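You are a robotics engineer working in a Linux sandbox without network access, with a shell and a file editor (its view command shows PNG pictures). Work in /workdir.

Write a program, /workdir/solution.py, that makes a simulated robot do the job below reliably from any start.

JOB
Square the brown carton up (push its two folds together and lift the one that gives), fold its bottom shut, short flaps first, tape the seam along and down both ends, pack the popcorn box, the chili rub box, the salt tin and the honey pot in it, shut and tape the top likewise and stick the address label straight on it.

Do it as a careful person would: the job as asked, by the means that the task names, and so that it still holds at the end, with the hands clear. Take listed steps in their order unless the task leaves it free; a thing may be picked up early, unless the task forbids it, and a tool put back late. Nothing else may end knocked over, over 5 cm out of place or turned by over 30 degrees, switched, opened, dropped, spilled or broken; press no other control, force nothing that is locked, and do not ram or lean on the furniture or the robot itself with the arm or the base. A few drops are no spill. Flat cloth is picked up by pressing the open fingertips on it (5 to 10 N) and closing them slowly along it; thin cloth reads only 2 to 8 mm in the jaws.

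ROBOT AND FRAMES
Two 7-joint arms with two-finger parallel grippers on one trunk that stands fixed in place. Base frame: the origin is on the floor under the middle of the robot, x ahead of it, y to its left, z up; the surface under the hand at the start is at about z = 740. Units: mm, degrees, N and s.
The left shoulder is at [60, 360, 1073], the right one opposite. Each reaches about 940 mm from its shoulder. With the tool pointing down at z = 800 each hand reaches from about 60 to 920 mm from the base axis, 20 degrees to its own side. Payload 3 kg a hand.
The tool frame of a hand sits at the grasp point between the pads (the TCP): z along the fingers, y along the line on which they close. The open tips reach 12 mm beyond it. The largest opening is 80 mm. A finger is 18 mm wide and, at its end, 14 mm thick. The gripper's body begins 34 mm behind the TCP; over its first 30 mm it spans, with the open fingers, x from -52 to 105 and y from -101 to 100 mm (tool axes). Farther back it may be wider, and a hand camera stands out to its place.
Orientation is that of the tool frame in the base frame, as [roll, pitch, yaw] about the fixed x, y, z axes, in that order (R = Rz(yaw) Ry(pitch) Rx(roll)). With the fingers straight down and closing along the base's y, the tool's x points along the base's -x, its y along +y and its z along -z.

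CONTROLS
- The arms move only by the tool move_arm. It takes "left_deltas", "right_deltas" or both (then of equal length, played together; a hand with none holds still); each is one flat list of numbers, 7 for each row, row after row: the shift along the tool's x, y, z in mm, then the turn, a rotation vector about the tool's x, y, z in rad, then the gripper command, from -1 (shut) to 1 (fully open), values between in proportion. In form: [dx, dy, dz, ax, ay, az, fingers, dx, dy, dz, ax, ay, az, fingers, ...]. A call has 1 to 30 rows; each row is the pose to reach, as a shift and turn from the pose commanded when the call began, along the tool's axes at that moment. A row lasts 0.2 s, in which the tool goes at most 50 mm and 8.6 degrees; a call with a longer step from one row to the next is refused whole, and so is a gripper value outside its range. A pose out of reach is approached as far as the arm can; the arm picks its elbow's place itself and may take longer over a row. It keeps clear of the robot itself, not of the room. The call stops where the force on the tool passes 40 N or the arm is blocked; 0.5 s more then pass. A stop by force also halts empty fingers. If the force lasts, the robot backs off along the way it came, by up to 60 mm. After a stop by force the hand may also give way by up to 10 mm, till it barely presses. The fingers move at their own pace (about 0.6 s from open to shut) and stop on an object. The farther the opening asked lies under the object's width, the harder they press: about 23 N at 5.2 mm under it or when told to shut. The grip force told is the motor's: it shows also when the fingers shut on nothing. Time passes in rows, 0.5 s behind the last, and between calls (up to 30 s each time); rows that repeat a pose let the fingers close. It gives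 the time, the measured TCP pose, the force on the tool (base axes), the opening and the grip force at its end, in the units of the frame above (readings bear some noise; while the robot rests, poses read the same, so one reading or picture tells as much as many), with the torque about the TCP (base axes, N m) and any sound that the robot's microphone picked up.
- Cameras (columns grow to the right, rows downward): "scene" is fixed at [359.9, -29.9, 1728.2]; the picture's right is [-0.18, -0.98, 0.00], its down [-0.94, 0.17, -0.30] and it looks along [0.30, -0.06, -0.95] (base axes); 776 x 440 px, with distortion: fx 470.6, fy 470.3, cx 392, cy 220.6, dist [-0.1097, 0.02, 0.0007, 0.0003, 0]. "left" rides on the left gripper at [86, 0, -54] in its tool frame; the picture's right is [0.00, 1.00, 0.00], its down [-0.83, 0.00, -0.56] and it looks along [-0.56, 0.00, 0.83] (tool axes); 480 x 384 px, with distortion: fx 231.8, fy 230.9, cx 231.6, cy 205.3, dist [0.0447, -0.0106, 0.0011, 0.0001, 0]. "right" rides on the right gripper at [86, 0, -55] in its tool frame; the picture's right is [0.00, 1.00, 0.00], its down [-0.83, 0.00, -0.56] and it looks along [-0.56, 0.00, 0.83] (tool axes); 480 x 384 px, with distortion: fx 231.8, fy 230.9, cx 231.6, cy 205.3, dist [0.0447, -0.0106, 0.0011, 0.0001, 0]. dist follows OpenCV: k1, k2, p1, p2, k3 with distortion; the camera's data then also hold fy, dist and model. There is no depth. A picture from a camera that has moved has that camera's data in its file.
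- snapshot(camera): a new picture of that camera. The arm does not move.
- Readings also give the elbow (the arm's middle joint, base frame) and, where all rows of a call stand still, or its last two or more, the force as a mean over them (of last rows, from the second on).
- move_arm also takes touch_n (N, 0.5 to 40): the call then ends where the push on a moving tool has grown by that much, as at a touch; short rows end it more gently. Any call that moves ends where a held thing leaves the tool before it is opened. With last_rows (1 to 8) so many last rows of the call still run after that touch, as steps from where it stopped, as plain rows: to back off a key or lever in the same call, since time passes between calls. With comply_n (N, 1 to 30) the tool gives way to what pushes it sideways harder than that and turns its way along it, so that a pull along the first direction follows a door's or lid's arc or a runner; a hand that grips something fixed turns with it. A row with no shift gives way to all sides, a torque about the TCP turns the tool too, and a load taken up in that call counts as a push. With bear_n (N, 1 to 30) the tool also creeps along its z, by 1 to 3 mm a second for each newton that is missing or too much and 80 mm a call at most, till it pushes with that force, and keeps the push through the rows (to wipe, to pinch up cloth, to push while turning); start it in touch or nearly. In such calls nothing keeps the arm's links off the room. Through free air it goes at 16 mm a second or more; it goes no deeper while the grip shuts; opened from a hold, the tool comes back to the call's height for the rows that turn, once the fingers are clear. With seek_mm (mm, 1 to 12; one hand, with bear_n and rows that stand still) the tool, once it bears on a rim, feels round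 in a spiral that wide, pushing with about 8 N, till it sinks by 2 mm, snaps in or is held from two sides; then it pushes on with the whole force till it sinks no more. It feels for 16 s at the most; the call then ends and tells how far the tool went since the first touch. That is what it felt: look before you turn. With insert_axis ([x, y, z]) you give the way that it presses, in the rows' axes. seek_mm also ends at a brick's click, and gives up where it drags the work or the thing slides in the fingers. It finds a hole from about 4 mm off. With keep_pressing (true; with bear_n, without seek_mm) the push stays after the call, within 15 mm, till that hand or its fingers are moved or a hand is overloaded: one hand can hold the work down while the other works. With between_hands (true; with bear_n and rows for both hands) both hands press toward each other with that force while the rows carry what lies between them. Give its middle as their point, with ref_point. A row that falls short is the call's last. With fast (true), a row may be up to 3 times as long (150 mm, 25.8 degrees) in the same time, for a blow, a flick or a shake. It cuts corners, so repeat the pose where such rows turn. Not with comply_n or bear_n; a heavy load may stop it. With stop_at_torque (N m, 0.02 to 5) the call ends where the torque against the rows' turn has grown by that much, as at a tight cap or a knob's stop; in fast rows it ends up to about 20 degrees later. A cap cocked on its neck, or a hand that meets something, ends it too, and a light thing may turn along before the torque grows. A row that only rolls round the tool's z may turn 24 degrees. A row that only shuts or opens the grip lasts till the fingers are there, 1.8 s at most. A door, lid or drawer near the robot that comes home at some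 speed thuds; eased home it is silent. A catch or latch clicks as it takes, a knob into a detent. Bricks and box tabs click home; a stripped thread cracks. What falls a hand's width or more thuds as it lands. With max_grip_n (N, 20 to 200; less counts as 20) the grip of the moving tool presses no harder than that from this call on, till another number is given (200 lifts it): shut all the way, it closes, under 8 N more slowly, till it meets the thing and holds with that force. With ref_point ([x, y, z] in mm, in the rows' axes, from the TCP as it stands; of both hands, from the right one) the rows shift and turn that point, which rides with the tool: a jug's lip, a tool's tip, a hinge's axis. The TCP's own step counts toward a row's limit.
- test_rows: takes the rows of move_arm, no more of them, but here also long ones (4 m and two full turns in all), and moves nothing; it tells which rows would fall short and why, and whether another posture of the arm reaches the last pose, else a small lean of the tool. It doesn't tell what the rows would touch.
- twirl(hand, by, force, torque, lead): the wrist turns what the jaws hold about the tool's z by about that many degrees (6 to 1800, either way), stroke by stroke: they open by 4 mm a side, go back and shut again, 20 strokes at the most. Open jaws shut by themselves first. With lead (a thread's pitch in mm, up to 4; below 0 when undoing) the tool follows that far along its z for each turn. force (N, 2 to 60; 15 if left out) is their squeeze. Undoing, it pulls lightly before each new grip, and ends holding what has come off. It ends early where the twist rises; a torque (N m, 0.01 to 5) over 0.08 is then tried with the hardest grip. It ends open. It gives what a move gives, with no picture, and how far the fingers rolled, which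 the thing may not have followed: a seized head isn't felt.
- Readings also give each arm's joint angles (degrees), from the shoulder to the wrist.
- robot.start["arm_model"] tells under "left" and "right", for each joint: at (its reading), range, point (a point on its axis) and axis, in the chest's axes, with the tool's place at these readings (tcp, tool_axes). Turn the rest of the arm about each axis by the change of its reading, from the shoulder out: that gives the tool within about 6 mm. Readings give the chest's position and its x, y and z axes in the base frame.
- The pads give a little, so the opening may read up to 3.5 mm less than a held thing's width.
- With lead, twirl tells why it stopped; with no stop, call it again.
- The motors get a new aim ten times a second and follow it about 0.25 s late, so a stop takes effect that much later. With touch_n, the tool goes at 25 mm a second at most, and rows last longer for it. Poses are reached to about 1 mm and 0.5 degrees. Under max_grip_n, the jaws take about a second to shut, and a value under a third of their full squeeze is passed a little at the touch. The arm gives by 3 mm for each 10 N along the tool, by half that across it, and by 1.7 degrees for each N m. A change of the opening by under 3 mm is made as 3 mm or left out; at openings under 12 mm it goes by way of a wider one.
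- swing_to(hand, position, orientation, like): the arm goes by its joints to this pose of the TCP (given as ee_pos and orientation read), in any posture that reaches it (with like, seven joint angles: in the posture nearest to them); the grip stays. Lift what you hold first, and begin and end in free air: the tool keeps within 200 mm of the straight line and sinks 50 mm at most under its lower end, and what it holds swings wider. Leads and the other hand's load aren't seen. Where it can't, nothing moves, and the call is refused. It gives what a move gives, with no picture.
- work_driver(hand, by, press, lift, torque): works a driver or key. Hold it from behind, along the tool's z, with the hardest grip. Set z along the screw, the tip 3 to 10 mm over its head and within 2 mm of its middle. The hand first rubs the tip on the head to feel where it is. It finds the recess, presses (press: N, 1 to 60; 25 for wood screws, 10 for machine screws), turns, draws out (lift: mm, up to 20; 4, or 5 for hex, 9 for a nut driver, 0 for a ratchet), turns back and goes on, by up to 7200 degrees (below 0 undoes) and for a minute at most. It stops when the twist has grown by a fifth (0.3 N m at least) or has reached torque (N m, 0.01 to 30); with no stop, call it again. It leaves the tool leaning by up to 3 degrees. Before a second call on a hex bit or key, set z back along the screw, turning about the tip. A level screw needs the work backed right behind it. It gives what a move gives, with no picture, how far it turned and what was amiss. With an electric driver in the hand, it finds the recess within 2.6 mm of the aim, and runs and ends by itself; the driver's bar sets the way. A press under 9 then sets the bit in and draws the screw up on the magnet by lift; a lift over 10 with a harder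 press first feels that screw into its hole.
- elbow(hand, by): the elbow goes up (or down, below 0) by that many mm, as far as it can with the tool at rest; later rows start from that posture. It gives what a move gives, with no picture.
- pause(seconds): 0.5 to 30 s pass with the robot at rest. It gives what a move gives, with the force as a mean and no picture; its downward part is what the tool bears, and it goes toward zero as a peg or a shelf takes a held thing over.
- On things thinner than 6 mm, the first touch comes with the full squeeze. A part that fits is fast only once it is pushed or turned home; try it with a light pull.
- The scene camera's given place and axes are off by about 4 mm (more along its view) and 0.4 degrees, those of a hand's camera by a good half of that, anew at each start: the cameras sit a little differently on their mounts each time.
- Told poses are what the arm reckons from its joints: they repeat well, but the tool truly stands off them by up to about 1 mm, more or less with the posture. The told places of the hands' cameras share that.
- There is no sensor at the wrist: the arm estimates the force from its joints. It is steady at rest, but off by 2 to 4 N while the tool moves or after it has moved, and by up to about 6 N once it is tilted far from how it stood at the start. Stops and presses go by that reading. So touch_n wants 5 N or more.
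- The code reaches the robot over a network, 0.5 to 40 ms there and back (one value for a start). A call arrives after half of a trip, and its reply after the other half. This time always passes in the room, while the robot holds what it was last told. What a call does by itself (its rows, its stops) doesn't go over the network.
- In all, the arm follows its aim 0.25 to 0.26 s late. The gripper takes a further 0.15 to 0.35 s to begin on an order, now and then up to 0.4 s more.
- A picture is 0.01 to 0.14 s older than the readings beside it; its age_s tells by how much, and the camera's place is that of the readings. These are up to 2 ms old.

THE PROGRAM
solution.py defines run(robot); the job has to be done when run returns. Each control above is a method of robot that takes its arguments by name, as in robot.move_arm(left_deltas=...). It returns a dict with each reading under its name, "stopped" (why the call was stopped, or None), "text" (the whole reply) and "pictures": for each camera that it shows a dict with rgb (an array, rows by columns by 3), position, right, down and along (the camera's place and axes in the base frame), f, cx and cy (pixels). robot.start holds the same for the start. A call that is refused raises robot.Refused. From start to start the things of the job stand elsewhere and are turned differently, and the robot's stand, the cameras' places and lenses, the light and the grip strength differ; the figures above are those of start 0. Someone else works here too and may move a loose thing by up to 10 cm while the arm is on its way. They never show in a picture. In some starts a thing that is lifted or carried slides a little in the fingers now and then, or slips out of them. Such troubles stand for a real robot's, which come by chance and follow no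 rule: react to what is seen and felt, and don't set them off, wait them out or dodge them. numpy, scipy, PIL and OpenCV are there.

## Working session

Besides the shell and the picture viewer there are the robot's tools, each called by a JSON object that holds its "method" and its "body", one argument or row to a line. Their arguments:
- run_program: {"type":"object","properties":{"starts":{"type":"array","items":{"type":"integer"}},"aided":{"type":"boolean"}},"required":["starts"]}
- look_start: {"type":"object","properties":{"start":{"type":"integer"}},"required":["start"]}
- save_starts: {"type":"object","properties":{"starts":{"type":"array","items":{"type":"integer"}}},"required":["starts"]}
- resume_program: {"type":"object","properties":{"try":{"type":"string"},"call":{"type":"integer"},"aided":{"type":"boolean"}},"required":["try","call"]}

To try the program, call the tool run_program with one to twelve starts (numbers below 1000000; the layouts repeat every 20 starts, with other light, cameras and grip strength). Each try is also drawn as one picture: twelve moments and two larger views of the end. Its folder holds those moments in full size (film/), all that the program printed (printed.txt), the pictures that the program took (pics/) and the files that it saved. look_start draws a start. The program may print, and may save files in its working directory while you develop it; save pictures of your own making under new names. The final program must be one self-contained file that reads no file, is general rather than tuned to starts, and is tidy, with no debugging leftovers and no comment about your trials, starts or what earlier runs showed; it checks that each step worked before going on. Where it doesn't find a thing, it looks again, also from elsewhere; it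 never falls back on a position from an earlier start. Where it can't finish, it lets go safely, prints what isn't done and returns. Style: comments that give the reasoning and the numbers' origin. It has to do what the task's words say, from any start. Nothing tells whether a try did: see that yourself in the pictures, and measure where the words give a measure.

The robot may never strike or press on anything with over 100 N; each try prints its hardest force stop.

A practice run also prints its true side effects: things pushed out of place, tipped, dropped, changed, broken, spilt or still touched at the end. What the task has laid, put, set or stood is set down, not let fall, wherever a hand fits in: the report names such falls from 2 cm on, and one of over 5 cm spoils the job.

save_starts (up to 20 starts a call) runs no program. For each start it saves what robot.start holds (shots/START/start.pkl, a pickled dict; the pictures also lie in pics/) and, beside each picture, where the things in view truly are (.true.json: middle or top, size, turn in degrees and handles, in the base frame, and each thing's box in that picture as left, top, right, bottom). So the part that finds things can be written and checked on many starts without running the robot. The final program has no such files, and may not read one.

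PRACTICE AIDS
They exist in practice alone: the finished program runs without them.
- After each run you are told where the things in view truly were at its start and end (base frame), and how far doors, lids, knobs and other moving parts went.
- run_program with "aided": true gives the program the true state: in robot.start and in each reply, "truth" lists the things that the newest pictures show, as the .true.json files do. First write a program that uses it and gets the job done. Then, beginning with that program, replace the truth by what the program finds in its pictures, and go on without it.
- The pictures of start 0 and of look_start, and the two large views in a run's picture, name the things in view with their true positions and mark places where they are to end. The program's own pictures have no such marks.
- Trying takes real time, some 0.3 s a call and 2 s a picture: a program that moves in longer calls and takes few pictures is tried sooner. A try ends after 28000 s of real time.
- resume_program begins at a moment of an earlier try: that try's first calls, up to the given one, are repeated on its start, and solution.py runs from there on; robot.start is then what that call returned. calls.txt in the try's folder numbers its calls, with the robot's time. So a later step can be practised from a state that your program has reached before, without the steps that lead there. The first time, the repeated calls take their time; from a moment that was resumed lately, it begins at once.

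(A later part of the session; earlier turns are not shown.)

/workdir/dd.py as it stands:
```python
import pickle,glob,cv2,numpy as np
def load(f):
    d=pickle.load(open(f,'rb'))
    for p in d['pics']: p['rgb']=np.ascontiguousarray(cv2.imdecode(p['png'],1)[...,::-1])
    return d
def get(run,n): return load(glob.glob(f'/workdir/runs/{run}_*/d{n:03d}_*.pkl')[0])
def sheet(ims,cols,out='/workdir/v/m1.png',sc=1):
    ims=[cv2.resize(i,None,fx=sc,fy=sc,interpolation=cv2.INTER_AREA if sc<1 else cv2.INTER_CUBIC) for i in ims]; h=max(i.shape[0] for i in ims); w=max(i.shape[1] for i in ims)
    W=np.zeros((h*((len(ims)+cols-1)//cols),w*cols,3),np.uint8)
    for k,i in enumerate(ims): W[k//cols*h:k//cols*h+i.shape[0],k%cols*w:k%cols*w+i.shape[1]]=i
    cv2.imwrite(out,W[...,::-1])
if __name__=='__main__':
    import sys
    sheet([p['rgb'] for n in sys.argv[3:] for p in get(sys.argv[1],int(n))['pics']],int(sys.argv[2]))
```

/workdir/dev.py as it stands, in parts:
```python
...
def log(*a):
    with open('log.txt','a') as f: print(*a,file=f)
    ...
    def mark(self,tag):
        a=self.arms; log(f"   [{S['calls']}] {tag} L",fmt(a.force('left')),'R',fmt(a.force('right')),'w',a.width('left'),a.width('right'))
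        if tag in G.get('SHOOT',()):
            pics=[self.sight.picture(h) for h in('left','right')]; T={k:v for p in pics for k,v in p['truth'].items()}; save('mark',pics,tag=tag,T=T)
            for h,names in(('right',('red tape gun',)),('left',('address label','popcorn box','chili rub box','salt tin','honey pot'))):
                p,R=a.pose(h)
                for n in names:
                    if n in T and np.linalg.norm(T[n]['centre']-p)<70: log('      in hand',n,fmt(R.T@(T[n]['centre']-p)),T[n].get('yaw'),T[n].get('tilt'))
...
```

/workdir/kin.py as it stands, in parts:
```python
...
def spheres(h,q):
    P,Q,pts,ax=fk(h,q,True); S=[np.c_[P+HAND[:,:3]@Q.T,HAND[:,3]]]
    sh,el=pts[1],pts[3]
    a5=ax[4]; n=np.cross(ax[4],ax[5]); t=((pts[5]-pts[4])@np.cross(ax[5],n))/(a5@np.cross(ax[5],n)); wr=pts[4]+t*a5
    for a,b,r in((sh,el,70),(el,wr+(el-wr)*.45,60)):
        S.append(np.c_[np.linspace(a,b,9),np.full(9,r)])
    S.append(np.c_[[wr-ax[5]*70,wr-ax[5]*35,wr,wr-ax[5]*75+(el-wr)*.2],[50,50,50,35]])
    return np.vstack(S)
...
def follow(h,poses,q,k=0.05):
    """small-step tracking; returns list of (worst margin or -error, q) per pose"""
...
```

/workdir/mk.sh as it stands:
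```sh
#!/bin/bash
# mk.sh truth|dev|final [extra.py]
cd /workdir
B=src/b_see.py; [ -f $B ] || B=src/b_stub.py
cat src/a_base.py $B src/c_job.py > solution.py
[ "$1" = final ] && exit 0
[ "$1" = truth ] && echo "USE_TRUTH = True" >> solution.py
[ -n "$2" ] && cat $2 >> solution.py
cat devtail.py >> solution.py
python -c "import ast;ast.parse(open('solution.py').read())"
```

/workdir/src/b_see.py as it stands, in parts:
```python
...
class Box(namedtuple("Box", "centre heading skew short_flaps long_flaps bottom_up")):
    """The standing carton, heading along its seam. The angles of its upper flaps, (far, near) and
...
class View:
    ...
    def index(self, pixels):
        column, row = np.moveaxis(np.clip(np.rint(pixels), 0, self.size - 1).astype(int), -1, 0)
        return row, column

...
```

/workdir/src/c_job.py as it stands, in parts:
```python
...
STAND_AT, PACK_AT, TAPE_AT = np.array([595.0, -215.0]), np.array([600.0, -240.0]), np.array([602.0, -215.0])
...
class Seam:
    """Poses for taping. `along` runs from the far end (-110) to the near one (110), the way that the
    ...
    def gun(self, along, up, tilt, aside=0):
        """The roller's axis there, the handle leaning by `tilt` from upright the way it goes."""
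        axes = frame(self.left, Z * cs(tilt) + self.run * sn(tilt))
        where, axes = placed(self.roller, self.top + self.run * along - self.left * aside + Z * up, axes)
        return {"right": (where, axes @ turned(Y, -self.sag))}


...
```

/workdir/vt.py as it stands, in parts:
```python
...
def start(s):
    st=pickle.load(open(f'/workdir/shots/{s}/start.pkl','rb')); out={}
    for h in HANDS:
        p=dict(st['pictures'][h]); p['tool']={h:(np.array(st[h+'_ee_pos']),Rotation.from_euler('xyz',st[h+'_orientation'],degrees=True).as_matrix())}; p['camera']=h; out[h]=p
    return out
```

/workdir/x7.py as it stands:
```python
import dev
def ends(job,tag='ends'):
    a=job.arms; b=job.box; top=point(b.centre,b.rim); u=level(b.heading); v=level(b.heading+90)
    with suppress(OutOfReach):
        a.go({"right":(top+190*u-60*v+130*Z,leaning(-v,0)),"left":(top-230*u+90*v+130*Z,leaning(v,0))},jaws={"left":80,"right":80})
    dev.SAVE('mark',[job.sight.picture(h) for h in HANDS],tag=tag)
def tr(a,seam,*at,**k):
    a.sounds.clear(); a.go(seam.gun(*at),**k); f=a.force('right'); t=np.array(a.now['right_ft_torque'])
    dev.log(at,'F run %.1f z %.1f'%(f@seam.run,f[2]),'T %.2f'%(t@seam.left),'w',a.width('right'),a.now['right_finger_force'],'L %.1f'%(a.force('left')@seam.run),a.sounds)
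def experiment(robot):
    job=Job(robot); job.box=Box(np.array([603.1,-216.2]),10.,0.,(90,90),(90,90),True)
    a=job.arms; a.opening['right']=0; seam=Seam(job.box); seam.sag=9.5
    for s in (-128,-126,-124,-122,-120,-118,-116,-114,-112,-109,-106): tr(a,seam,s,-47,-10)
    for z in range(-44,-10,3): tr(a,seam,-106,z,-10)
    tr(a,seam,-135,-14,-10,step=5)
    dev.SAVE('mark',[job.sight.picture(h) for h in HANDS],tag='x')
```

View /workdir/v/m1.png

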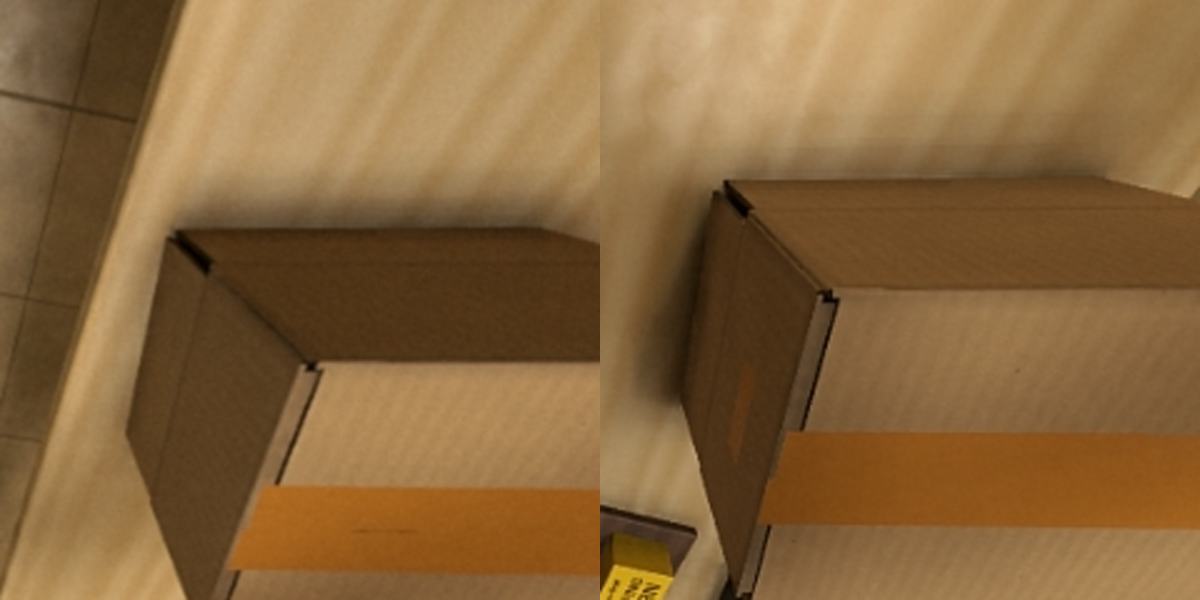

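```bash
cd /workdir; sed -i '1d' x7.py; ./mk.sh dev x7.py; head -3 x7.py
```

```text
def ends(job,tag='ends'):
    a=job.arms; b=job.box; top=point(b.centre,b.rim); u=level(b.heading); v=level(b.heading+90)
    with suppress(OutOfReach):
```

{"method": "resume_program", "body": {
  "try": "071_start64",
  "call": 113,
  "aided": true
}}

```text
start 64: the program ran to its end; ended at 246 s after 26 calls; force stops 0; side effects: parcel back bottom is still touched; parcel front bottom is still touched; parcel gun is still touched; picture: runs/074_start64/film.png
truly, at the start (base frame, mm): brown carton middle [614.0, -172.0, 742.0], turned -104.0 degrees; popcorn box middle [706.0, 43.0, 771.0], turned -97.0 degrees; brown carton inside top [568.0, -160.0, 818.0], turned -104.0 degrees; chili rub box middle [718.0, 148.0, 768.0], turned -97.0 degrees; salt tin middle [801.0, 34.0, 772.0], turned -97.0 degrees; honey pot middle [813.0, 134.0, 775.0], turned -97.0 degrees; address label middle [523.0, 71.0, 815.0], turned -88.0 degrees; label feeder middle [548.0, 71.0, 777.0], turned -88.0 degrees; brown carton back bottom flap middle [488.0, -294.0, 751.0], turned to 0.0 degrees (shut 90.0, open 0.0); brown carton front bottom flap middle [525.0, -149.0, 742.0], turned to 0.0 degrees (shut 90.0, open 0.0); brown carton left bottom flap middle [538.0, -116.0, 748.0], turned to 0.0 degrees (shut 90.0, open 0.0); gift board middle [760.0, 90.0, 746.0], turned -97.0 degrees; brown carton back wall middle [576.0, -317.0, 751.0], turned to 178.0 degrees (shut 90.0, open 0.0); brown carton left wall middle [622.0, -138.0, 748.0], turned to 2.0 degrees (shut 90.0, open 0.0); brown carton right wall middle [568.0, -351.0, 744.0], turned to 2.0 degrees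 (shut 90.0, open 0.0); brown carton back top flap middle [665.0, -340.0, 751.0], turned to 0.0 degrees (shut 90.0, open 0.0)
truly, at the end (base frame, mm): brown carton middle [590.0, -141.0, 869.0], turned -170.0 degrees; popcorn box middle [706.0, 43.0, 771.0], turned -97.0 degrees; brown carton inside top [603.0, -217.0, 916.0], turned -170.0 degrees; chili rub box middle [718.0, 148.0, 768.0], turned -97.0 degrees; salt tin middle [801.0, 34.0, 772.0], turned -97.0 degrees; honey pot middle [813.0, 134.0, 775.0], turned -97.0 degrees; address label middle [523.0, 71.0, 815.0], turned -88.0 degrees; brown carton right bottom flap middle [530.0, -230.0, 917.0], turned to 92.3 degrees (shut 90.0, open 0.0); red tape gun middle [808.0, -180.0, 1039.0], turned -161.0 degrees; brown carton right wall middle [492.0, -236.0, 869.0], turned to 89.0 degrees (shut 90.0, open 0.0); brown carton back bottom flap middle [608.0, -255.0, 922.0], turned to 90.3 degrees (shut 90.0, open 0.0); brown carton front bottom flap middle [597.0, -179.0, 922.0], turned to 90.3 degrees (shut 90.0, open 0.0); brown carton back wall middle [614.0, -293.0, 869.0], turned to 91.0 degrees (shut 90.0, open 0.0); brown carton left bottom flap middle [675.0, -204.0, 918.0], turned to 90.0 degrees (shut 90.0, open 0.0); brown carton right top flap middle [492.0, -236.0, 781.0], turned to -0.0 degrees (shut 90.0, open 0.0); brown carton back top flap middle [614.0, -292.0, 778.0], turned to 1.6 degrees (shut 90.0, open 0.0)
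truly, parts that move: brown carton back bottom flap turns from 90 (shut) to 0 (open) degrees: 0 at the start, 0 to 90.3 on the way, 90.3 at the end; brown carton front bottom flap turns from 90 (shut) to 0 (open) degrees: 0 at the start, 0 to 90.3 on the way, 90.3 at the end; brown carton left bottom flap turns from 90 (shut) to 0 (open) degrees: 0 at the start, 0 to 90 on the way, 90 at the end; brown carton back wall turns from 90 (shut) to 0 (open) degrees: 178 at the start, 91 to 178 on the way, 91 at the end; brown carton left wall turns from 90 (shut) to 0 (open) degrees: 2 at the start, 2 to 89 on the way, 89 at the end; brown carton right wall turns from 90 (shut) to 0 (open) degrees: 2 at the start, 2 to 89 on the way, 89 at the end; brown carton back top flap turns from 90 (shut) to 0 (open) degrees: 0 at the start, 0 to 1.6 on the way, 1.6 at the end; brown carton right bottom flap turns from 90 (shut) to 0 (open) degrees: 92.3 at the start, 92.3 to 92.3 on the way, 92.3 at the end
```

```bash
cd /workdir; cat runs/074*/log.txt; python - <<'E'
import dd,glob,cv2
d=dd.load(glob.glob('runs/071_start64/d014*')[0]); d2=dd.load(glob.glob('runs/074*/d*mark.pkl')[0])
dd.sheet([d['pics'][0]['rgb']]+[p['rgb'] for p in d2['pics']],3,sc=1.1)
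E
```

```text
(-128, -47, -10) F run 3.0 z -1.8 T 0.10 w 22.1 21.2 L 0.2 []
(-126, -47, -10) F run 3.4 z 0.0 T 0.05 w 22.1 21.1 L 0.4 []
(-124, -47, -10) F run 2.1 z -0.2 T -0.09 w 22.1 20.9 L -0.1 []
(-122, -47, -10) F run 0.4 z 0.6 T -0.43 w 22.1 20.9 L 0.1 []
(-120, -47, -10) F run -0.8 z 0.0 T -0.45 w 22.1 21.3 L 0.3 []
(-118, -47, -10) F run -0.3 z -0.6 T -0.63 w 22.2 21.3 L 0.1 []
(-116, -47, -10) F run -1.2 z -1.5 T -0.59 w 22.4 20.8 L -0.1 ['rip']
(-114, -47, -10) F run -1.3 z -2.0 T -0.52 w 22.6 20.9 L 0.2 []
(-112, -47, -10) F run -1.0 z -2.3 T -0.80 w 22.7 21.1 L 0.5 []
(-109, -47, -10) F run -2.0 z -2.6 T -0.68 w 23.0 21.2 L 0.5 []
(-106, -47, -10) F run -2.2 z -3.2 T -0.59 w 23.4 21.1 L 0.3 []
(-106, -44, -10) F run -0.3 z -2.5 T -0.49 w 23.5 21.1 L 0.4 []
(-106, -41, -10) F run 0.6 z -1.0 T -0.74 w 23.5 21.4 L 0.1 []
(-106, -38, -10) F run -0.2 z -1.7 T -0.61 w 23.5 20.2 L 0.5 []
(-106, -35, -10) F run -0.4 z -1.8 T -0.53 w 23.5 20.7 L 0.8 []
(-106, -32, -10) F run -1.1 z -2.6 T -0.61 w 23.5 20.9 L 0.1 []
(-106, -29, -10) F run -0.3 z -1.8 T -0.61 w 23.5 20.9 L 0.4 []
(-106, -26, -10) F run -1.6 z -2.3 T -0.68 w 23.5 21.3 L 0.3 []
(-106, -23, -10) F run -2.0 z -2.0 T -0.79 w 23.5 20.9 L 0.4 []
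(-106, -20, -10) F run -1.5 z -1.6 T -0.57 w 23.5 20.5 L 0.3 []
(-106, -17, -10) F run -2.0 z -2.6 T -0.55 w 23.5 21.2 L 0.8 ['rip']
(-106, -14, -10) F run -1.0 z -3.7 T -0.61 w 23.5 20.4 L 0.6 []
(-106, -11, -10) F run -0.5 z -2.3 T -0.48 w 23.5 21.0 L 0.7 []
(-135, -14, -10) F run 3.8 z -3.2 T 0.06 w 22.1 21.1 L 0.5 []
real 65 cpu 1
```

View /workdir/v/m1.png

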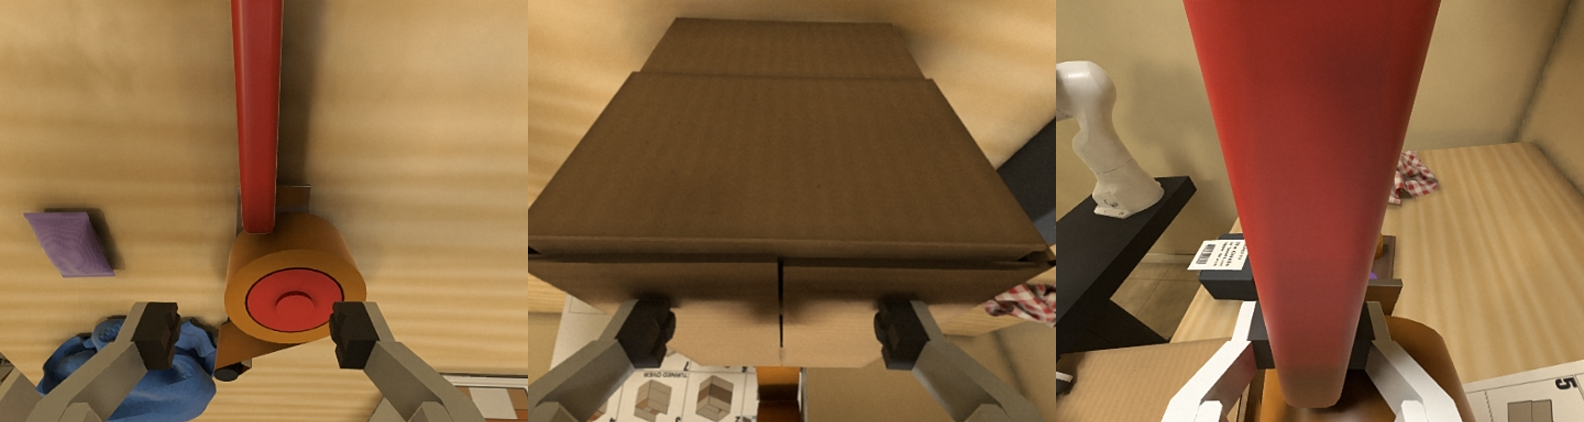

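```bash
cd /workdir; python - <<'E'
s=open('x7.py').read()
s=s[:s.index("    for s in (-128")]+'''
    def away(t): tr(a,seam,-140,-14,t,step=5); tr(a,seam,-150,50,0,step=20); tr(a,seam,-140,-47,0,step=20); dev.log('')
    for t in (20,30):
        tr(a,seam,-132,-47,t,step=10)
        for s in (-126,-123,-120,-117,-114,-111): tr(a,seam,s,-47,t)
        for z in range(-43,-10,4): tr(a,seam,-111,z,t)
        away(t)
    for t,deep in ((-10,-116),(-10,-110),(15,-119),(15,-113)):
        for z in (-47,-30,-14):
            tr(a,seam,-126,z,t,step=10); tr(a,seam,deep,z,t); tr(a,seam,-126,z,t)
        away(t)
'''
open('x7.py','w').write(s)
E
./mk.sh dev x7.py
```

```text
(no output)
```

{"method": "resume_program", "body": {
  "try": "071_start64",
  "call": 113,
  "aided": true
}}

```text
start 64: the program ran to its end; ended at 312 s after 86 calls; force stops 0; side effects: parcel back bottom is still touched; parcel front bottom is still touched; parcel gun is still touched; picture: runs/075_start64/film.png
truly, at the start (base frame, mm): brown carton middle [614.0, -172.0, 742.0], turned -104.0 degrees; popcorn box middle [706.0, 43.0, 771.0], turned -97.0 degrees; brown carton inside top [568.0, -160.0, 818.0], turned -104.0 degrees; chili rub box middle [718.0, 148.0, 768.0], turned -97.0 degrees; salt tin middle [801.0, 34.0, 772.0], turned -97.0 degrees; honey pot middle [813.0, 134.0, 775.0], turned -97.0 degrees; address label middle [523.0, 71.0, 815.0], turned -88.0 degrees; label feeder middle [548.0, 71.0, 777.0], turned -88.0 degrees; brown carton back bottom flap middle [488.0, -294.0, 751.0], turned to 0.0 degrees (shut 90.0, open 0.0); brown carton front bottom flap middle [525.0, -149.0, 742.0], turned to 0.0 degrees (shut 90.0, open 0.0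); brown carton left bottom flap middle [538.0, -116.0, 748.0], turned to 0.0 degrees (shut 90.0, open 0.0); gift board middle [760.0, 90.0, 746.0], turned -97.0 degrees; brown carton back wall middle [576.0, -317.0, 751.0], turned to 178.0 degrees (shut 90.0, open 0.0); brown carton left wall middle [622.0, -138.0, 748.0], turned to 2.0 degrees (shut 90.0, open 0.0); brown carton right wall middle [568.0, -351.0, 744.0], turned to 2.0 degrees (shut 90.0, open 0.0); brown carton back top flap middle [665.0, -340.0, 751.0], turned to 0.0 degrees (shut 90.0, open 0.0)
truly, at the end (base frame, mm): brown carton middle [590.0, -141.0, 869.0], turned -170.0 degrees; popcorn box middle [706.0, 43.0, 771.0], turned -97.0 degrees; brown carton inside top [603.0, -216.0, 916.0], turned -170.0 degrees; chili rub box middle [718.0, 148.0, 768.0], turned -97.0 degrees; salt tin middle [801.0, 34.0, 772.0], turned -97.0 degrees; honey pot middle [813.0, 134.0, 775.0], turned -97.0 degrees; address label middle [523.0, 71.0, 815.0], turned -88.0 degrees; brown carton right bottom flap middle [529.0, -230.0, 917.0], turned to 92.3 degrees (shut 90.0, open 0.0); brown carton right wall middle [492.0, -236.0, 869.0], turned to 89.0 degrees (shut 90.0, open 0.0); red tape gun middle [791.0, -185.0, 1008.0], turned -77.0 degrees; brown carton back bottom flap middle [608.0, -255.0, 922.0], turned to 90.3 degrees (shut 90.0, open 0.0); brown carton front bottom flap middle [596.0, -178.0, 922.0], turned to 90.3 degrees (shut 90.0, open 0.0); brown carton back wall middle [614.0, -293.0, 869.0], turned to 91.0 degrees (shut 90.0, open 0.0); brown carton left bottom flap middle [674.0, -203.0, 918.0], turned to 90.0 degrees (shut 90.0, open 0.0); brown carton right top flap middle [492.0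, -236.0, 781.0], turned to -0.0 degrees (shut 90.0, open 0.0); brown carton back top flap middle [614.0, -292.0, 778.0], turned to 1.3 degrees (shut 90.0, open 0.0)
truly, parts that move: brown carton back bottom flap turns from 90 (shut) to 0 (open) degrees: 0 at the start, 0 to 90.3 on the way, 90.3 at the end; brown carton front bottom flap turns from 90 (shut) to 0 (open) degrees: 0 at the start, 0 to 90.3 on the way, 90.3 at the end; brown carton left bottom flap turns from 90 (shut) to 0 (open) degrees: 0 at the start, 0 to 90 on the way, 90 at the end; brown carton back wall turns from 90 (shut) to 0 (open) degrees: 178 at the start, 90.9 to 178 on the way, 91 at the end; brown carton left wall turns from 90 (shut) to 0 (open) degrees: 2 at the start, 2 to 89.1 on the way, 89 at the end; brown carton right wall turns from 90 (shut) to 0 (open) degrees: 2 at the start, 2 to 89.1 on the way, 89 at the end; brown carton back top flap turns from 90 (shut) to 0 (open) degrees: 0 at the start, 0 to 1.8 on the way, 1.3 at the end; brown carton right bottom flap turns from 90 (shut) to 0 (open) degrees: 92.3 at the start, 92.3 to 92.3 on the way, 92.3 at the end
```

```bash
cd /workdir; grep -v "^    \.\|^(-126, -[0-9]*, \(-10\|15\)).*\[\]" runs/075*/log.txt | sed 's/ L [-0-9.]*//'
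```

```text
(-132, -47, 20) F run 3.8 z -0.2 T 0.37 w 22.1 21.2 []
(-126, -47, 20) F run 0.4 z 0.7 T 0.05 w 22.1 21.1 []
(-123, -47, 20) F run -2.8 z -1.6 T -0.41 w 22.1 20.3 []
(-120, -47, 20) F run -2.9 z -1.7 T -0.62 w 22.2 21.2 []
(-117, -47, 20) F run -3.4 z -3.0 T -0.53 w 22.6 20.7 []
(-114, -47, 20) F run -4.3 z -2.5 T -0.61 w 22.9 20.8 []
(-111, -47, 20) F run -4.1 z -1.7 T -0.49 w 23.2 21.0 []
(-111, -43, 20) F run -2.2 z -1.5 T -0.52 w 23.4 21.2 []
(-111, -39, 20) F run -0.5 z -2.6 T -0.31 w 23.4 21.0 []
(-111, -35, 20) F run 1.2 z -1.8 T -0.21 w 23.4 20.9 []
(-111, -31, 20) F run 1.9 z -0.3 T -0.25 w 23.0 20.9 []
(-111, -27, 20) F run 2.0 z -0.7 T -0.28 w 23.0 20.7 []
(-111, -23, 20) F run 1.5 z -1.6 T -0.25 w 22.9 20.8 []
(-111, -19, 20) F run 1.5 z -2.3 T -0.29 w 22.9 20.9 []
(-111, -15, 20) F run 1.1 z -0.8 T -0.12 w 22.9 21.1 []
(-111, -11, 20) F run 0.9 z -1.4 T -0.19 w 22.9 20.9 []
(-140, -14, 20) F run 3.4 z -1.9 T 0.20 w 22.1 21.4 []
(-150, 50, 0) F run 3.5 z -1.7 T 0.24 w 22.1 20.2 []
(-140, -47, 0) F run 2.8 z -2.3 T 0.05 w 22.1 20.7 []

(-132, -47, 30) F run -1.6 z 0.2 T -0.26 w 22.1 21.6 []
(-126, -47, 30) F run -4.5 z -0.4 T -0.33 w 22.2 21.1 []
(-123, -47, 30) F run -3.6 z 0.1 T -0.52 w 22.6 20.9 []
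(-120, -47, 30) F run -3.8 z 0.9 T -0.51 w 23.0 20.9 []
(-117, -47, 30) F run -3.6 z -0.4 T -0.62 w 23.4 20.7 []
(-114, -47, 30) F run -4.1 z 0.1 T -0.53 w 23.7 21.7 []
(-111, -47, 30) F run -4.7 z 0.6 T -0.75 w 24.0 20.9 []
(-111, -43, 30) F run -1.3 z -1.4 T -0.44 w 24.0 21.6 []
(-111, -39, 30) F run 0.1 z -3.1 T -0.03 w 24.0 21.0 []
(-111, -35, 30) F run 0.1 z -1.3 T -0.13 w 23.7 21.0 []
(-111, -31, 30) F run -0.2 z -1.0 T -0.29 w 23.7 20.8 []
(-111, -27, 30) F run 0.6 z -0.7 T -0.21 w 23.4 20.9 []
(-111, -23, 30) F run 0.8 z -1.3 T -0.02 w 23.2 21.5 []
(-111, -19, 30) F run 0.4 z -1.3 T -0.16 w 23.0 20.9 []
(-111, -15, 30) F run 0.7 z -2.9 T -0.14 w 22.7 20.9 []
(-111, -11, 30) F run 1.7 z -2.4 T -0.14 w 22.7 21.2 []
(-140, -14, 30) F run 4.3 z -1.6 T 0.29 w 22.1 20.8 []
(-150, 50, 0) F run 1.0 z -2.0 T 0.26 w 22.1 20.9 []
(-140, -47, 0) F run 2.6 z -1.1 T 0.07 w 22.1 20.6 []

(-116, -47, -10) F run -1.9 z -2.4 T -0.61 w 22.2 21.1 []
(-116, -30, -10) F run -2.3 z -2.6 T -0.54 w 22.2 21.1 []
(-116, -14, -10) F run -1.8 z -1.7 T -0.53 w 22.2 21.2 []
(-140, -14, -10) F run 3.4 z -2.0 T 0.00 w 22.1 20.9 []
(-150, 50, 0) F run 3.0 z -1.7 T 0.14 w 22.1 21.4 []
(-140, -47, 0) F run 3.3 z -3.6 T 0.15 w 22.1 20.6 []

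(-110, -47, -10) F run -1.9 z -1.1 T -0.57 w 23.0 20.8 []
(-110, -30, -10) F run -1.7 z -2.5 T -0.66 w 23.0 20.5 ['rip']
(-110, -14, -10) F run -1.7 z -2.5 T -0.54 w 23.0 20.9 ['rip']
(-140, -14, -10) F run 3.6 z -1.3 T -0.03 w 22.1 21.0 []
(-150, 50, 0) F run 2.0 z -2.1 T 0.18 w 22.1 20.9 []
(-140, -47, 0) F run 0.3 z -2.3 T 0.03 w 22.1 21.5 ['snap']

(-119, -47, 15) F run -1.5 z -2.2 T -0.22 w 22.1 20.5 []
(-119, -30, 15) F run 1.4 z -1.1 T -0.34 w 22.1 21.0 []
(-119, -14, 15) F run 1.2 z -2.3 T -0.27 w 22.1 20.8 []
(-140, -14, 15) F run 2.9 z -1.3 T 0.18 w 22.1 21.5 []
(-150, 50, 0) F run 3.5 z -2.9 T 0.15 w 22.1 21.1 []
(-140, -47, 0) F run 3.3 z -1.3 T 0.16 w 22.1 20.9 []

(-113, -47, 15) F run -3.4 z -1.7 T -0.41 w 22.2 20.5 []
(-113, -30, 15) F run -1.3 z -1.0 T -0.61 w 22.1 20.4 []
(-113, -14, 15) F run -1.8 z -1.2 T -0.67 w 22.1 20.9 ['rip']
(-140, -14, 15) F run 2.5 z -1.6 T 0.22 w 22.1 20.6 []
(-150, 50, 0) F run 1.8 z -2.2 T 0.27 w 22.1 21.1 []
(-140, -47, 0) F run 2.9 z 0.4 T 0.04 w 22.1 21.1 ['snap']

real 208 cpu 1
```

```bash
cd /workdir; cat kin.py | head -80; cat t_all.py; sed -n 1,80p fake.py
```

```text
import numpy as np, pickle
from scipy.spatial.transform import Rotation as Rot
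M=pickle.load(open('/workdir/shots/14/start.pkl','rb'))['arm_model']; CH=np.array([0,0,1073.])
for m in M.values():
    for k in('axis','point','at','range','tcp','tool_axes'): m[k]=np.array(m[k],float)
    m['axis']/=np.linalg.norm(m['axis'],axis=1)[:,None]
    m['K']=np.array([[[0,-a[2],a[1]],[a[2],0,-a[0]],[-a[1],a[0],0]] for a in m['axis']]); m['K2']=m['K']@m['K']
I3=np.eye(3)
def fk(h,q,full=False):
    m=M[h]; R=I3; t=np.zeros(3); pts=[]; ax=[]
    a=np.radians(q-m['at']); Rs=I3+np.sin(a)[:,None,None]*m['K']+(1-np.cos(a))[:,None,None]*m['K2']
    for i in range(7):
        p=m['point'][i]; w=R@p+t; pts.append(w); ax.append(R@m['axis'][i])
        R=R@Rs[i]; t=w-R@p
    P=R@m['tcp']+t+CH; Q=R@m['tool_axes'].T
    return (P,Q,np.array(pts)+CH,np.array(ax)) if full else (P,Q)
def rv(R):
    v=np.array([R[2,1]-R[1,2],R[0,2]-R[2,0],R[1,0]-R[0,1]])/2; s=np.linalg.norm(v); c=(np.trace(R)-1)/2
    return v*(np.arctan2(s,c)/s) if s>1e-9 else v
def ik(h,p,R,q0=None,it=60,k=0.15):
    m=M[h]; lo,hi=m['range'].T; q=np.array(m['at'] if q0 is None else q0,float); mid=(lo+hi)/2; half=(hi-lo)/2
    for i in range(it):
        P,Q,pts,ax=fk(h,q,True); e=np.r_[p-P,200*rv(R@Q.T)]; n=np.linalg.norm(e)
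        J=np.vstack([np.cross(ax,P-pts).T,200*ax.T]); Ji=J.T@np.linalg.inv(J@J.T+100*np.eye(6))
        g=-k*((q-mid)/half)**5 if i<it-6 else np.zeros(7)
        dq=Ji@(e*min(1,80/(n+1e-9)))+(np.eye(7)-Ji@J)@g
        q=np.clip(q+np.degrees(dq),lo,hi)
    return q,n
def margin(h,q):
    lo,hi=M[h]['range'].T; return np.minimum(q-lo,hi-q).min()
def _hand():
    S=[]
    for y in(-78,-52,-26,0,26,52,78):
        for z in(-60,-84): S.append([0,y,z,31])
    for y in(-47,47): S+= [[0,y,2,12],[0,y,-18,15]]
    S+=[[-38,0,-58,18],[-38,0,-76,18],[92,0,-67,24],[66,0,-80,12],[45,0,-95,14]]
    S+=[[0,0,z,r] for z,r in((-125,48),(-160,50),(-200,50),(-245,50))]
    return np.array(S,float)
HAND=_hand()
def spheres(h,q):
    P,Q,pts,ax=fk(h,q,True); S=[np.c_[P+HAND[:,:3]@Q.T,HAND[:,3]]]
    sh,el=pts[1],pts[3]
    a5=ax[4]; n=np.cross(ax[4],ax[5]); t=((pts[5]-pts[4])@np.cross(ax[5],n))/(a5@np.cross(ax[5],n)); wr=pts[4]+t*a5
    for a,b,r in((sh,el,70),(el,wr+(el-wr)*.45,60)):
        S.append(np.c_[np.linspace(a,b,9),np.full(9,r)])
    S.append(np.c_[[wr-ax[5]*70,wr-ax[5]*35,wr,wr-ax[5]*75+(el-wr)*.2],[50,50,50,35]])
    return np.vstack(S)
def clear(ql,qr):
    A,B=spheres('left',ql),spheres('right',qr); D=np.linalg.norm(A[:,None,:3]-B[None,:,:3],axis=2)-A[:,None,3]-B[None,:,3]
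    i,j=np.unravel_index(D.argmin(),D.shape); return D[i,j],i,j
from scipy.spatial.transform import Slerp
def sim(h,poses,q,step=30):
    q=np.array(q,float); a=fk(h,q); out=[]
    for b in poses:
        n=int(max(1,np.linalg.norm(b[0]-a[0])/step,np.degrees(np.linalg.norm(rv(b[1]@a[1].T)))/6)); sl=Slerp([0,1],Rot.from_matrix([a[1],b[1]])); w=999; E=0; q4=999
        for t in np.linspace(0,1,n+1)[1:]:
            q,e=ik(h,a[0]+(b[0]-a[0])*t,sl(t).as_matrix(),q,it=8); w=min(w,margin(h,q)); E=max(E,e); q4=min(q4,q[3])
        out.append(f'm{w:.0f} e{E:.0f} q4>{q4:.0f} {np.round(q).astype(int).tolist()}'); a=b
    return out
def follow(h,poses,q,k=0.05):
    """small-step tracking; returns list of (worst margin or -error, q) per pose"""
    q=np.array(q,float); a=fk(h,q); out=[]
    for b in poses:
        n=int(max(1,np.linalg.norm(b[0]-a[0])/25,np.degrees(Rot.from_matrix(b[1]@a[1].T).magnitude())/5)); sl=Slerp([0,1],Rot.from_matrix([a[1],b[1]])); w=999
        for t in np.linspace(0,1,n+1)[1:]:
            p=a[0]+(b[0]-a[0])*t; R=sl(t).as_matrix(); q,e=step(h,p,R,q,k); w=min(w,margin(h,q) if e<3 else -e)
        out.append((w,q)); a=b
    return out
def step(h,p,R,q,k):
    m=M[h]; lo,hi=m['range'].T; mid=(lo+hi)/2; half=(hi-lo)/2
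    for i in range(8):
        P,Q,pts,ax=fk(h,q,True); e=np.r_[p-P,200*rv(R@Q.T)]; n=np.linalg.norm(e)
        if i>1 and n<0.5: break
        J=np.vstack([np.cross(ax,P-pts).T,200*ax.T]); Ji=J.T@np.linalg.inv(J@J.T+200*np.eye(6))
        g=-k*((q-mid)/half)**5*(i<2)
        dq=Ji@e+(np.eye(7)-Ji@J)@g; dq*=min(1,0.15/np.abs(dq).max())
        q=np.clip(q+np.degrees(dq),lo,hi)
    return q,n
def options(h,p,R,n=30,seed=0):
    rng=np.random.default_rng(seed); lo,hi=M[h]['range'].T; out=[]
from fake import *
import json,glob,dev
def layout(i):
    T={}
    for f in glob.glob(f'/workdir/shots/{i}/pics/*.true.json'):
        for t in json.load(open(f))['things']: T[t['name']]=t
    A,y,_=dev.t_sleeve(T); k=dict(start=i,fold=A,yaw=y)
    if 'address label' in T: l=dev.t_thing(T,'address label'); k['label']=(*l[0],l[1])
    g=[T[n] for n in('popcorn box','chili rub box') if n in T]
    if g:
        yw=g[0]['yaw']+90; o=(48,53) if g[0]['name'][0]=='p' else (48,-53); k['board']=(*(np.array(g[0]['centre'])+o[0]*dev.hd(yw)+o[1]*dev.hd(yw+90))[:2],yw)
    return k
if __name__=='__main__':
    W={}
    for i in range(20):
        k=layout(i); o,_=dry(load(),range(18),verbose=0,**k)
        for n,(nm,R) in enumerate(o):
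            for f,v in R.items():
                w=W.setdefault((n,f),[(999,),(999,),(999,)])
                for j in range(3): w[j]=min(w[j],(round(v[2*j]),str(v[2*j+1]),i))
    for k,w in W.items():
        if w[0][0]<30 or w[1][0]<20 or w[2][0]<20: print(k,w)
"""kinematic dry run of the job: joint margins and arm-arm clearance per step"""
import sys,pickle,traceback,numpy as np,kin
src=''.join(open('/workdir/src/'+f).read() for f in('a_base.py','b_see.py','c_job.py'))
def load(src=src):
    G={}; exec(compile(src,'prog','exec'),G); return G
K=0.05
def track(h,p,R,q): return kin.step(h,p,R,q,K)
def dry(G,steps,start=0,fold=(647,-91.4),yaw=-108,gun=(620,-577,0),label=(541,80,-11),board=(752,94,1),state=None,verbose=True,off=(0,0,0),q0=None):
    Arms,Job,Sight,Thing=G['Arms'],G['Job'],G['Sight'],G['Thing']
    s0=pickle.load(open(f'/workdir/shots/{start}/start.pkl','rb')); Q={h:np.array(s0[h+'_joint angles']) for h in('left','right')}; R={}
    if q0: Q={h:np.array(v,float) for h,v in q0.items()}
    A=np.array; OBS={'feeder':(A([*(A(label[:2])+25*G['level'](label[2])[:2]),777.5]),A([59,60,37.5]),label[2]),'table':(A([900,0,720]),A([420,1000,20]),0),
      'goods':(A([*board[:2],769]),A([80,92,24]),board[2]),'gun':(A([*(G['GUN_REST'].xy+[39,18]),769]),A([153,62,29]),0),'leaf':(A([930,-290,800]),A([45,200,60]),0)}
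    def where():
        f=[f for f in traceback.extract_stack() if f.filename=='prog' and f.name not in('go','<genexpr>','feel','shift','grip','swing')][-1]; return f.name
    def note(e):
        r=R.setdefault(where(),[999,None,999,None,999,None]); c=kin.clear(Q['left'],Q['right'])
        if c[0]<r[0]: r[0],r[1]=c[0],(int(c[1]),int(c[2]))
        for h in Q:
            S=kin.spheres(h,Q[h])
            for nm,(cen,half,yw) in OBS.items():
                if (nm=='feeder' and 'label' in where()) or (nm=='gun' and('gun' in where() or 'tape' in where())): continue
                k=[i for i in range(len(S)) if not(14<=i<18 and nm in('table','goods'))]
                d=np.abs((S[k,:3]-cen)@G['turned'](G['Z'],yw))-half; d=np.linalg.norm(np.maximum(d,0),axis=1)+np.minimum(d.max(1),0)-S[k,3]
                if d.min()<r[4]: r[4],r[5]=d.min(),f'{h[0]}{k[d.argmin()]}{nm}'
            lo,hi=kin.M[h]['range'].T; d=np.minimum(Q[h]-lo,hi-Q[h]); d[3]=min(d[3],Q[h][3]-25); m=d.min() if e.get(h,0)<3 else -e[h]
            if m<r[2]: r[2],r[3]=m,f'{h[0]}{d.argmin()+1}'
    T=[0]
    def play(self,paths,options):
        n=len(next(iter(paths.values()))); T[0]+=0.2*n+0.6
        for k in range(n):
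            e={}
            for h,P in paths.items(): Q[h],e[h]=track(h,*P[k],Q[h]); self.aim[h]=P[k]
            if k%2==0 or k==n-1: note(e)
        if options.get('touch_n')==6:
            p,Rr=self.aim['left']; self.aim['left']=(p+[0,0,0],Rr)
        return options.get('touch_n')==6
    def swing(self,h,pose,like):
        q=np.array(like,float)
        for i in range(12): q,e=kin.step(h,*pose,q,0)
        a=Q[h]; T[0]+=1+np.abs(q-a).max()/50
        for t in np.linspace(0,1,8): Q[h]=a+(q-a)*t; note({h:e})
        self.aim[h]=pose
    def init(self,robot): self.aim={h:kin.fk(h,Q[h]) for h in Q}; self.opening={}
    def feel(self,station,depths,push,enough):
        d=depths[min(3,len(depths)-1)]; self.go(station(depths[0]),step=6); self.go(station(d),step=3); T[0]+=2; return d
    def grip(self,h,o):
        T[0]+=1.6; f=sys._getframe(1); w=where()
        return 22 if 'gun' in w else G['GOODS'][f.f_locals['name']].width-1.5 if 'name' in f.f_locals else 0.7 if 'label' in w else 3
    def wait(self,s): T[0]+=s
    Arms.__init__,Arms.play,Arms.swing,Arms.feel,Arms.grip,Arms.wait=init,play,swing,feel,grip,wait
    Arms.joints=lambda self,h:Q[h]; Arms.pose=lambda self,h:self.aim[h]; Arms.force=lambda self,h:np.zeros(3)
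    Sight.view=lambda s,c:type('V',(),{'shows':lambda s,c,p:np.ones(len(p),bool)})()
    class Snd(list):
        def clear(s): pass
    Arms.sounds=Snd(['rip','snap']); Arms.width=lambda s,h:80
    n={'s':0}
    def sleeve(s,p,e):
        n['s']+=1
        if verbose>1: print('     q',Q['left'].round(),Q['right'].round())
        return e._replace(fold=np.array(fold,float),yaw=yaw) if n['s']==1 and not state else e
    def box(s,p,e):
        if verbose>1: print('     q',Q['left'].round(),Q['right'].round())
        return e._replace(centre=e.centre+off[:2],heading=e.heading+off[2]) if any(e.centre is G.get(k) for k in('STAND_AT','PACK_AT','TAPE_AT')) else e
    Sight.sleeve,Sight.box=sleeve,box; Sight.still_there=lambda *a:True
    Sight.gun=lambda s,p,e: e if e.xy[1]<-650 or n['s'] else Thing(np.array(gun[:2],float),gun[2])
    offs={'popcorn box':(-48,-53),'chili rub box':(-48,53),'salt tin':(48,-50),'honey pot':(48,50)}
    Sight.gun_sag=lambda s:0; Sight.good=lambda s,p,name,e,r: G['Lying'](np.array(board[:2])+(G['turned'](G['Z'],board[2])@[*offs[name],0])[:2],board[2],752,G['GOODS'][name])
    Sight.label=lambda s,p,e,z: Thing(np.array(label[:2],float),label[2]) if z<820 else Thing(e.xy+36*G['level'](e.yaw+90)[:2],e.yaw)
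    j=Job(None); j.gun_home=Thing(np.array(gun[:2],float),gun[2])
    if state: state(j,G)
    out=[]
    for i in steps:
        nm,s=j.steps()[i]; R.clear(); s(); out.append((nm,dict(R)))
        if verbose: print(i,f't={T[0]:.0f}',' | '.join(f'{k} c{v[0]:.0f}{v[1] if v[0]<25 else ""} m{v[2]:.0f}{v[3]}'+(f' o{v[4]:.0f}{v[5]}' if v[4]<25 else '') for k,v in R.items()))
    return out,Q
if __name__=='__main__':
    dry(load(),range(18)); dry(load(),range(18),start=5,fold=(745,-88),yaw=-126,label=(513,25,14),board=(760,75,-14))
```

```bash
cd /workdir; export OMP_NUM_THREADS=1; cat > t_k.py <<'E'
from fake import *
G=load(); globals().update({k:G[k] for k in('Box','Seam','TAPE_AT','level','point')})
st=pickle.load(open('shots/0/start.pkl','rb')); p=st['pictures']['scene']
def back(u,v,z):
    import cv2
    K=np.array([[p['f'],0,p['cx']],[0,p['fy'],p['cy']],[0,0,1]]); x,y=cv2.undistortPoints(np.array([[[u,v]]],float),K,np.array(p['dist']))[0,0]
    d=np.array(p['right'])*x+np.array(p['down'])*y+np.array(p['along']); return (np.array(p['position'])+d*(z-p['position'][2])/d[2]).round()
for up in (True,False):
  for sag in (0,12):
    s=Seam(Box(TAPE_AT,10.,0,(90,90),(90,90),up)); s.sag=sag
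    q=np.array([-40,6,28,118,10,60,-108.])
    car=lambda w,t,pp: G['placed'](G['ROLLER'],np.array(w,float),G['reaching'](t,pp))
    P=[(np.array([585,-712,1000.]),G['DOWN']),(np.array([585,-712,815.]),G['DOWN']),car((720,-700,815),150,0),car((600,-560,800),120,50),car((560,-420,810),100,90)]+[s.gun(*a)['right'] for a in((-146,-47,6,125),(-126,-47,-10),(-104,9,0),(8,9,0),(112,13,15),(132,6,30),(134,-5,55),(118,-10,62),(118,-47,62),(118,-47,72),(118,-47,80),(118,-47,88))]
    o=kin.follow('right',P,q)
    for (w,qq),pp in list(zip(o,P))[-5:]:
        S=kin.spheres('right',qq)[:27]; base=np.linalg.norm(S[:,:2]-[60,-360],axis=1)-S[:,3]
        print(up,sag,round(w),qq.round(),pp[0].round(),'to own column',base.min().round(),'low',(S[:,2]-S[:,3]).min().round(),'xmin',(S[:,0]-S[:,3]).min().round())
E
python t_k.py; grep -m3 "q (" runs/071_start64/log.txt
```

```text
True 0 16 [-39.  -8.  17. 158.  63. 107. -37.] [ 344. -261. 1028.] to own column 192.0 low 928.0 xmin 252.0
True 0 17 [-39.  -1.  18. 157.  62. 102. -41.] [ 344. -261.  991.] to own column 192.0 low 891.0 xmin 252.0
True 0 16 [-39.   3.  17. 158.  59.  99. -55.] [ 327. -264.  964.] to own column 169.0 low 859.0 xmin 228.0
True 0 15 [-40.   7.  17. 159.  58.  96. -67.] [ 316. -265.  941.] to own column 155.0 low 833.0 xmin 215.0
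True 0 16 [-40.  12.  17. 158.  56.  93. -78.] [ 309. -267.  916.] to own column 147.0 low 807.0 xmin 206.0
True 12 9 [-32. -19.  10. 165.  70. 100. -33.] [ 344. -261. 1028.] to own column 181.0 low 934.0 xmin 238.0
True 12 9 [-32. -11.  11. 165.  69.  96. -39.] [ 344. -261.  991.] to own column 181.0 low 897.0 xmin 238.0
True 12 8 [-33.  -6.   9. 166.  68.  95. -55.] [ 327. -264.  964.] to own column 157.0 low 863.0 xmin 213.0
True 12 8 [-34.   0.   9. 166.  67.  93. -68.] [ 316. -265.  941.] to own column 142.0 low 835.0 xmin 199.0
True 12 9 [-34.   8.   8. 165.  66.  92. -81.] [ 309. -267.  916.] to own column 134.0 low 808.0 xmin 191.0
False 0 18 [-40.   7.  19. 156.  60.  97. -45.] [ 344. -261.  953.] to own column 192.0 low 853.0 xmin 252.0
False 0 20 [-39.  15.  19. 154.  59.  92. -49.] [ 344. -261.  916.] to own column 192.0 low 816.0 xmin 252.0
False 0 20 [-40.  20.  18. 154.  57.  89. -63.] [ 327. -264.  889.] to own column 169.0 low 784.0 xmin 228.0
False 0 20 [-41.  24.  18. 154.  55.  86. -73.] [ 316. -265.  866.] to own column 155.0 low 758.0 xmin 215.0
False 0 21 [-41.  29.  17. 153.  54.  83. -84.] [ 309. -267.  841.] to own column 147.0 low 732.0 xmin 206.0
False 12 11 [-34.  -2.  13. 163.  69.  92. -45.] [ 344. -261.  953.] to own column 181.0 low 859.0 xmin 238.0
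False 12 13 [-34.   6.  13. 161.  69.  88. -50.] [ 344. -261.  916.] to own column 181.0 low 822.0 xmin 238.0
False 12 13 [-35.  13.  12. 161.  68.  86. -66.] [ 327. -264.  889.] to own column 157.0 low 788.0 xmin 213.0
False 12 14 [-36.  20.  11. 160.  66.  85. -78.] [ 316. -265.  866.] to own column 142.0 low 760.0 xmin 199.0
False 12 16 [-37.  27.  11. 158.  65.  84. -90.] [ 309. -267.  841.] to own column 134.0 low 733.0 xmin 191.0
      q (32,38,10,72,3,63,-52) (-36,10,29,114,8,60,-101) aimerr ['(0.1,-0.3,0)', '(-0.3,0.4,-0.8)']
      q (34,41,13,68,0,64,-47) (-40,6,28,118,10,60,-108) aimerr ['(0.1,-0.2,-0.1)', '(-0.2,-0,0.1)']
      q (34,40,13,66,0,66,-46) (-38,5,26,116,11,62,-108) aimerr ['(-0.6,-0.1,-0.1)', '(0.7,0.7,0.5)']
```

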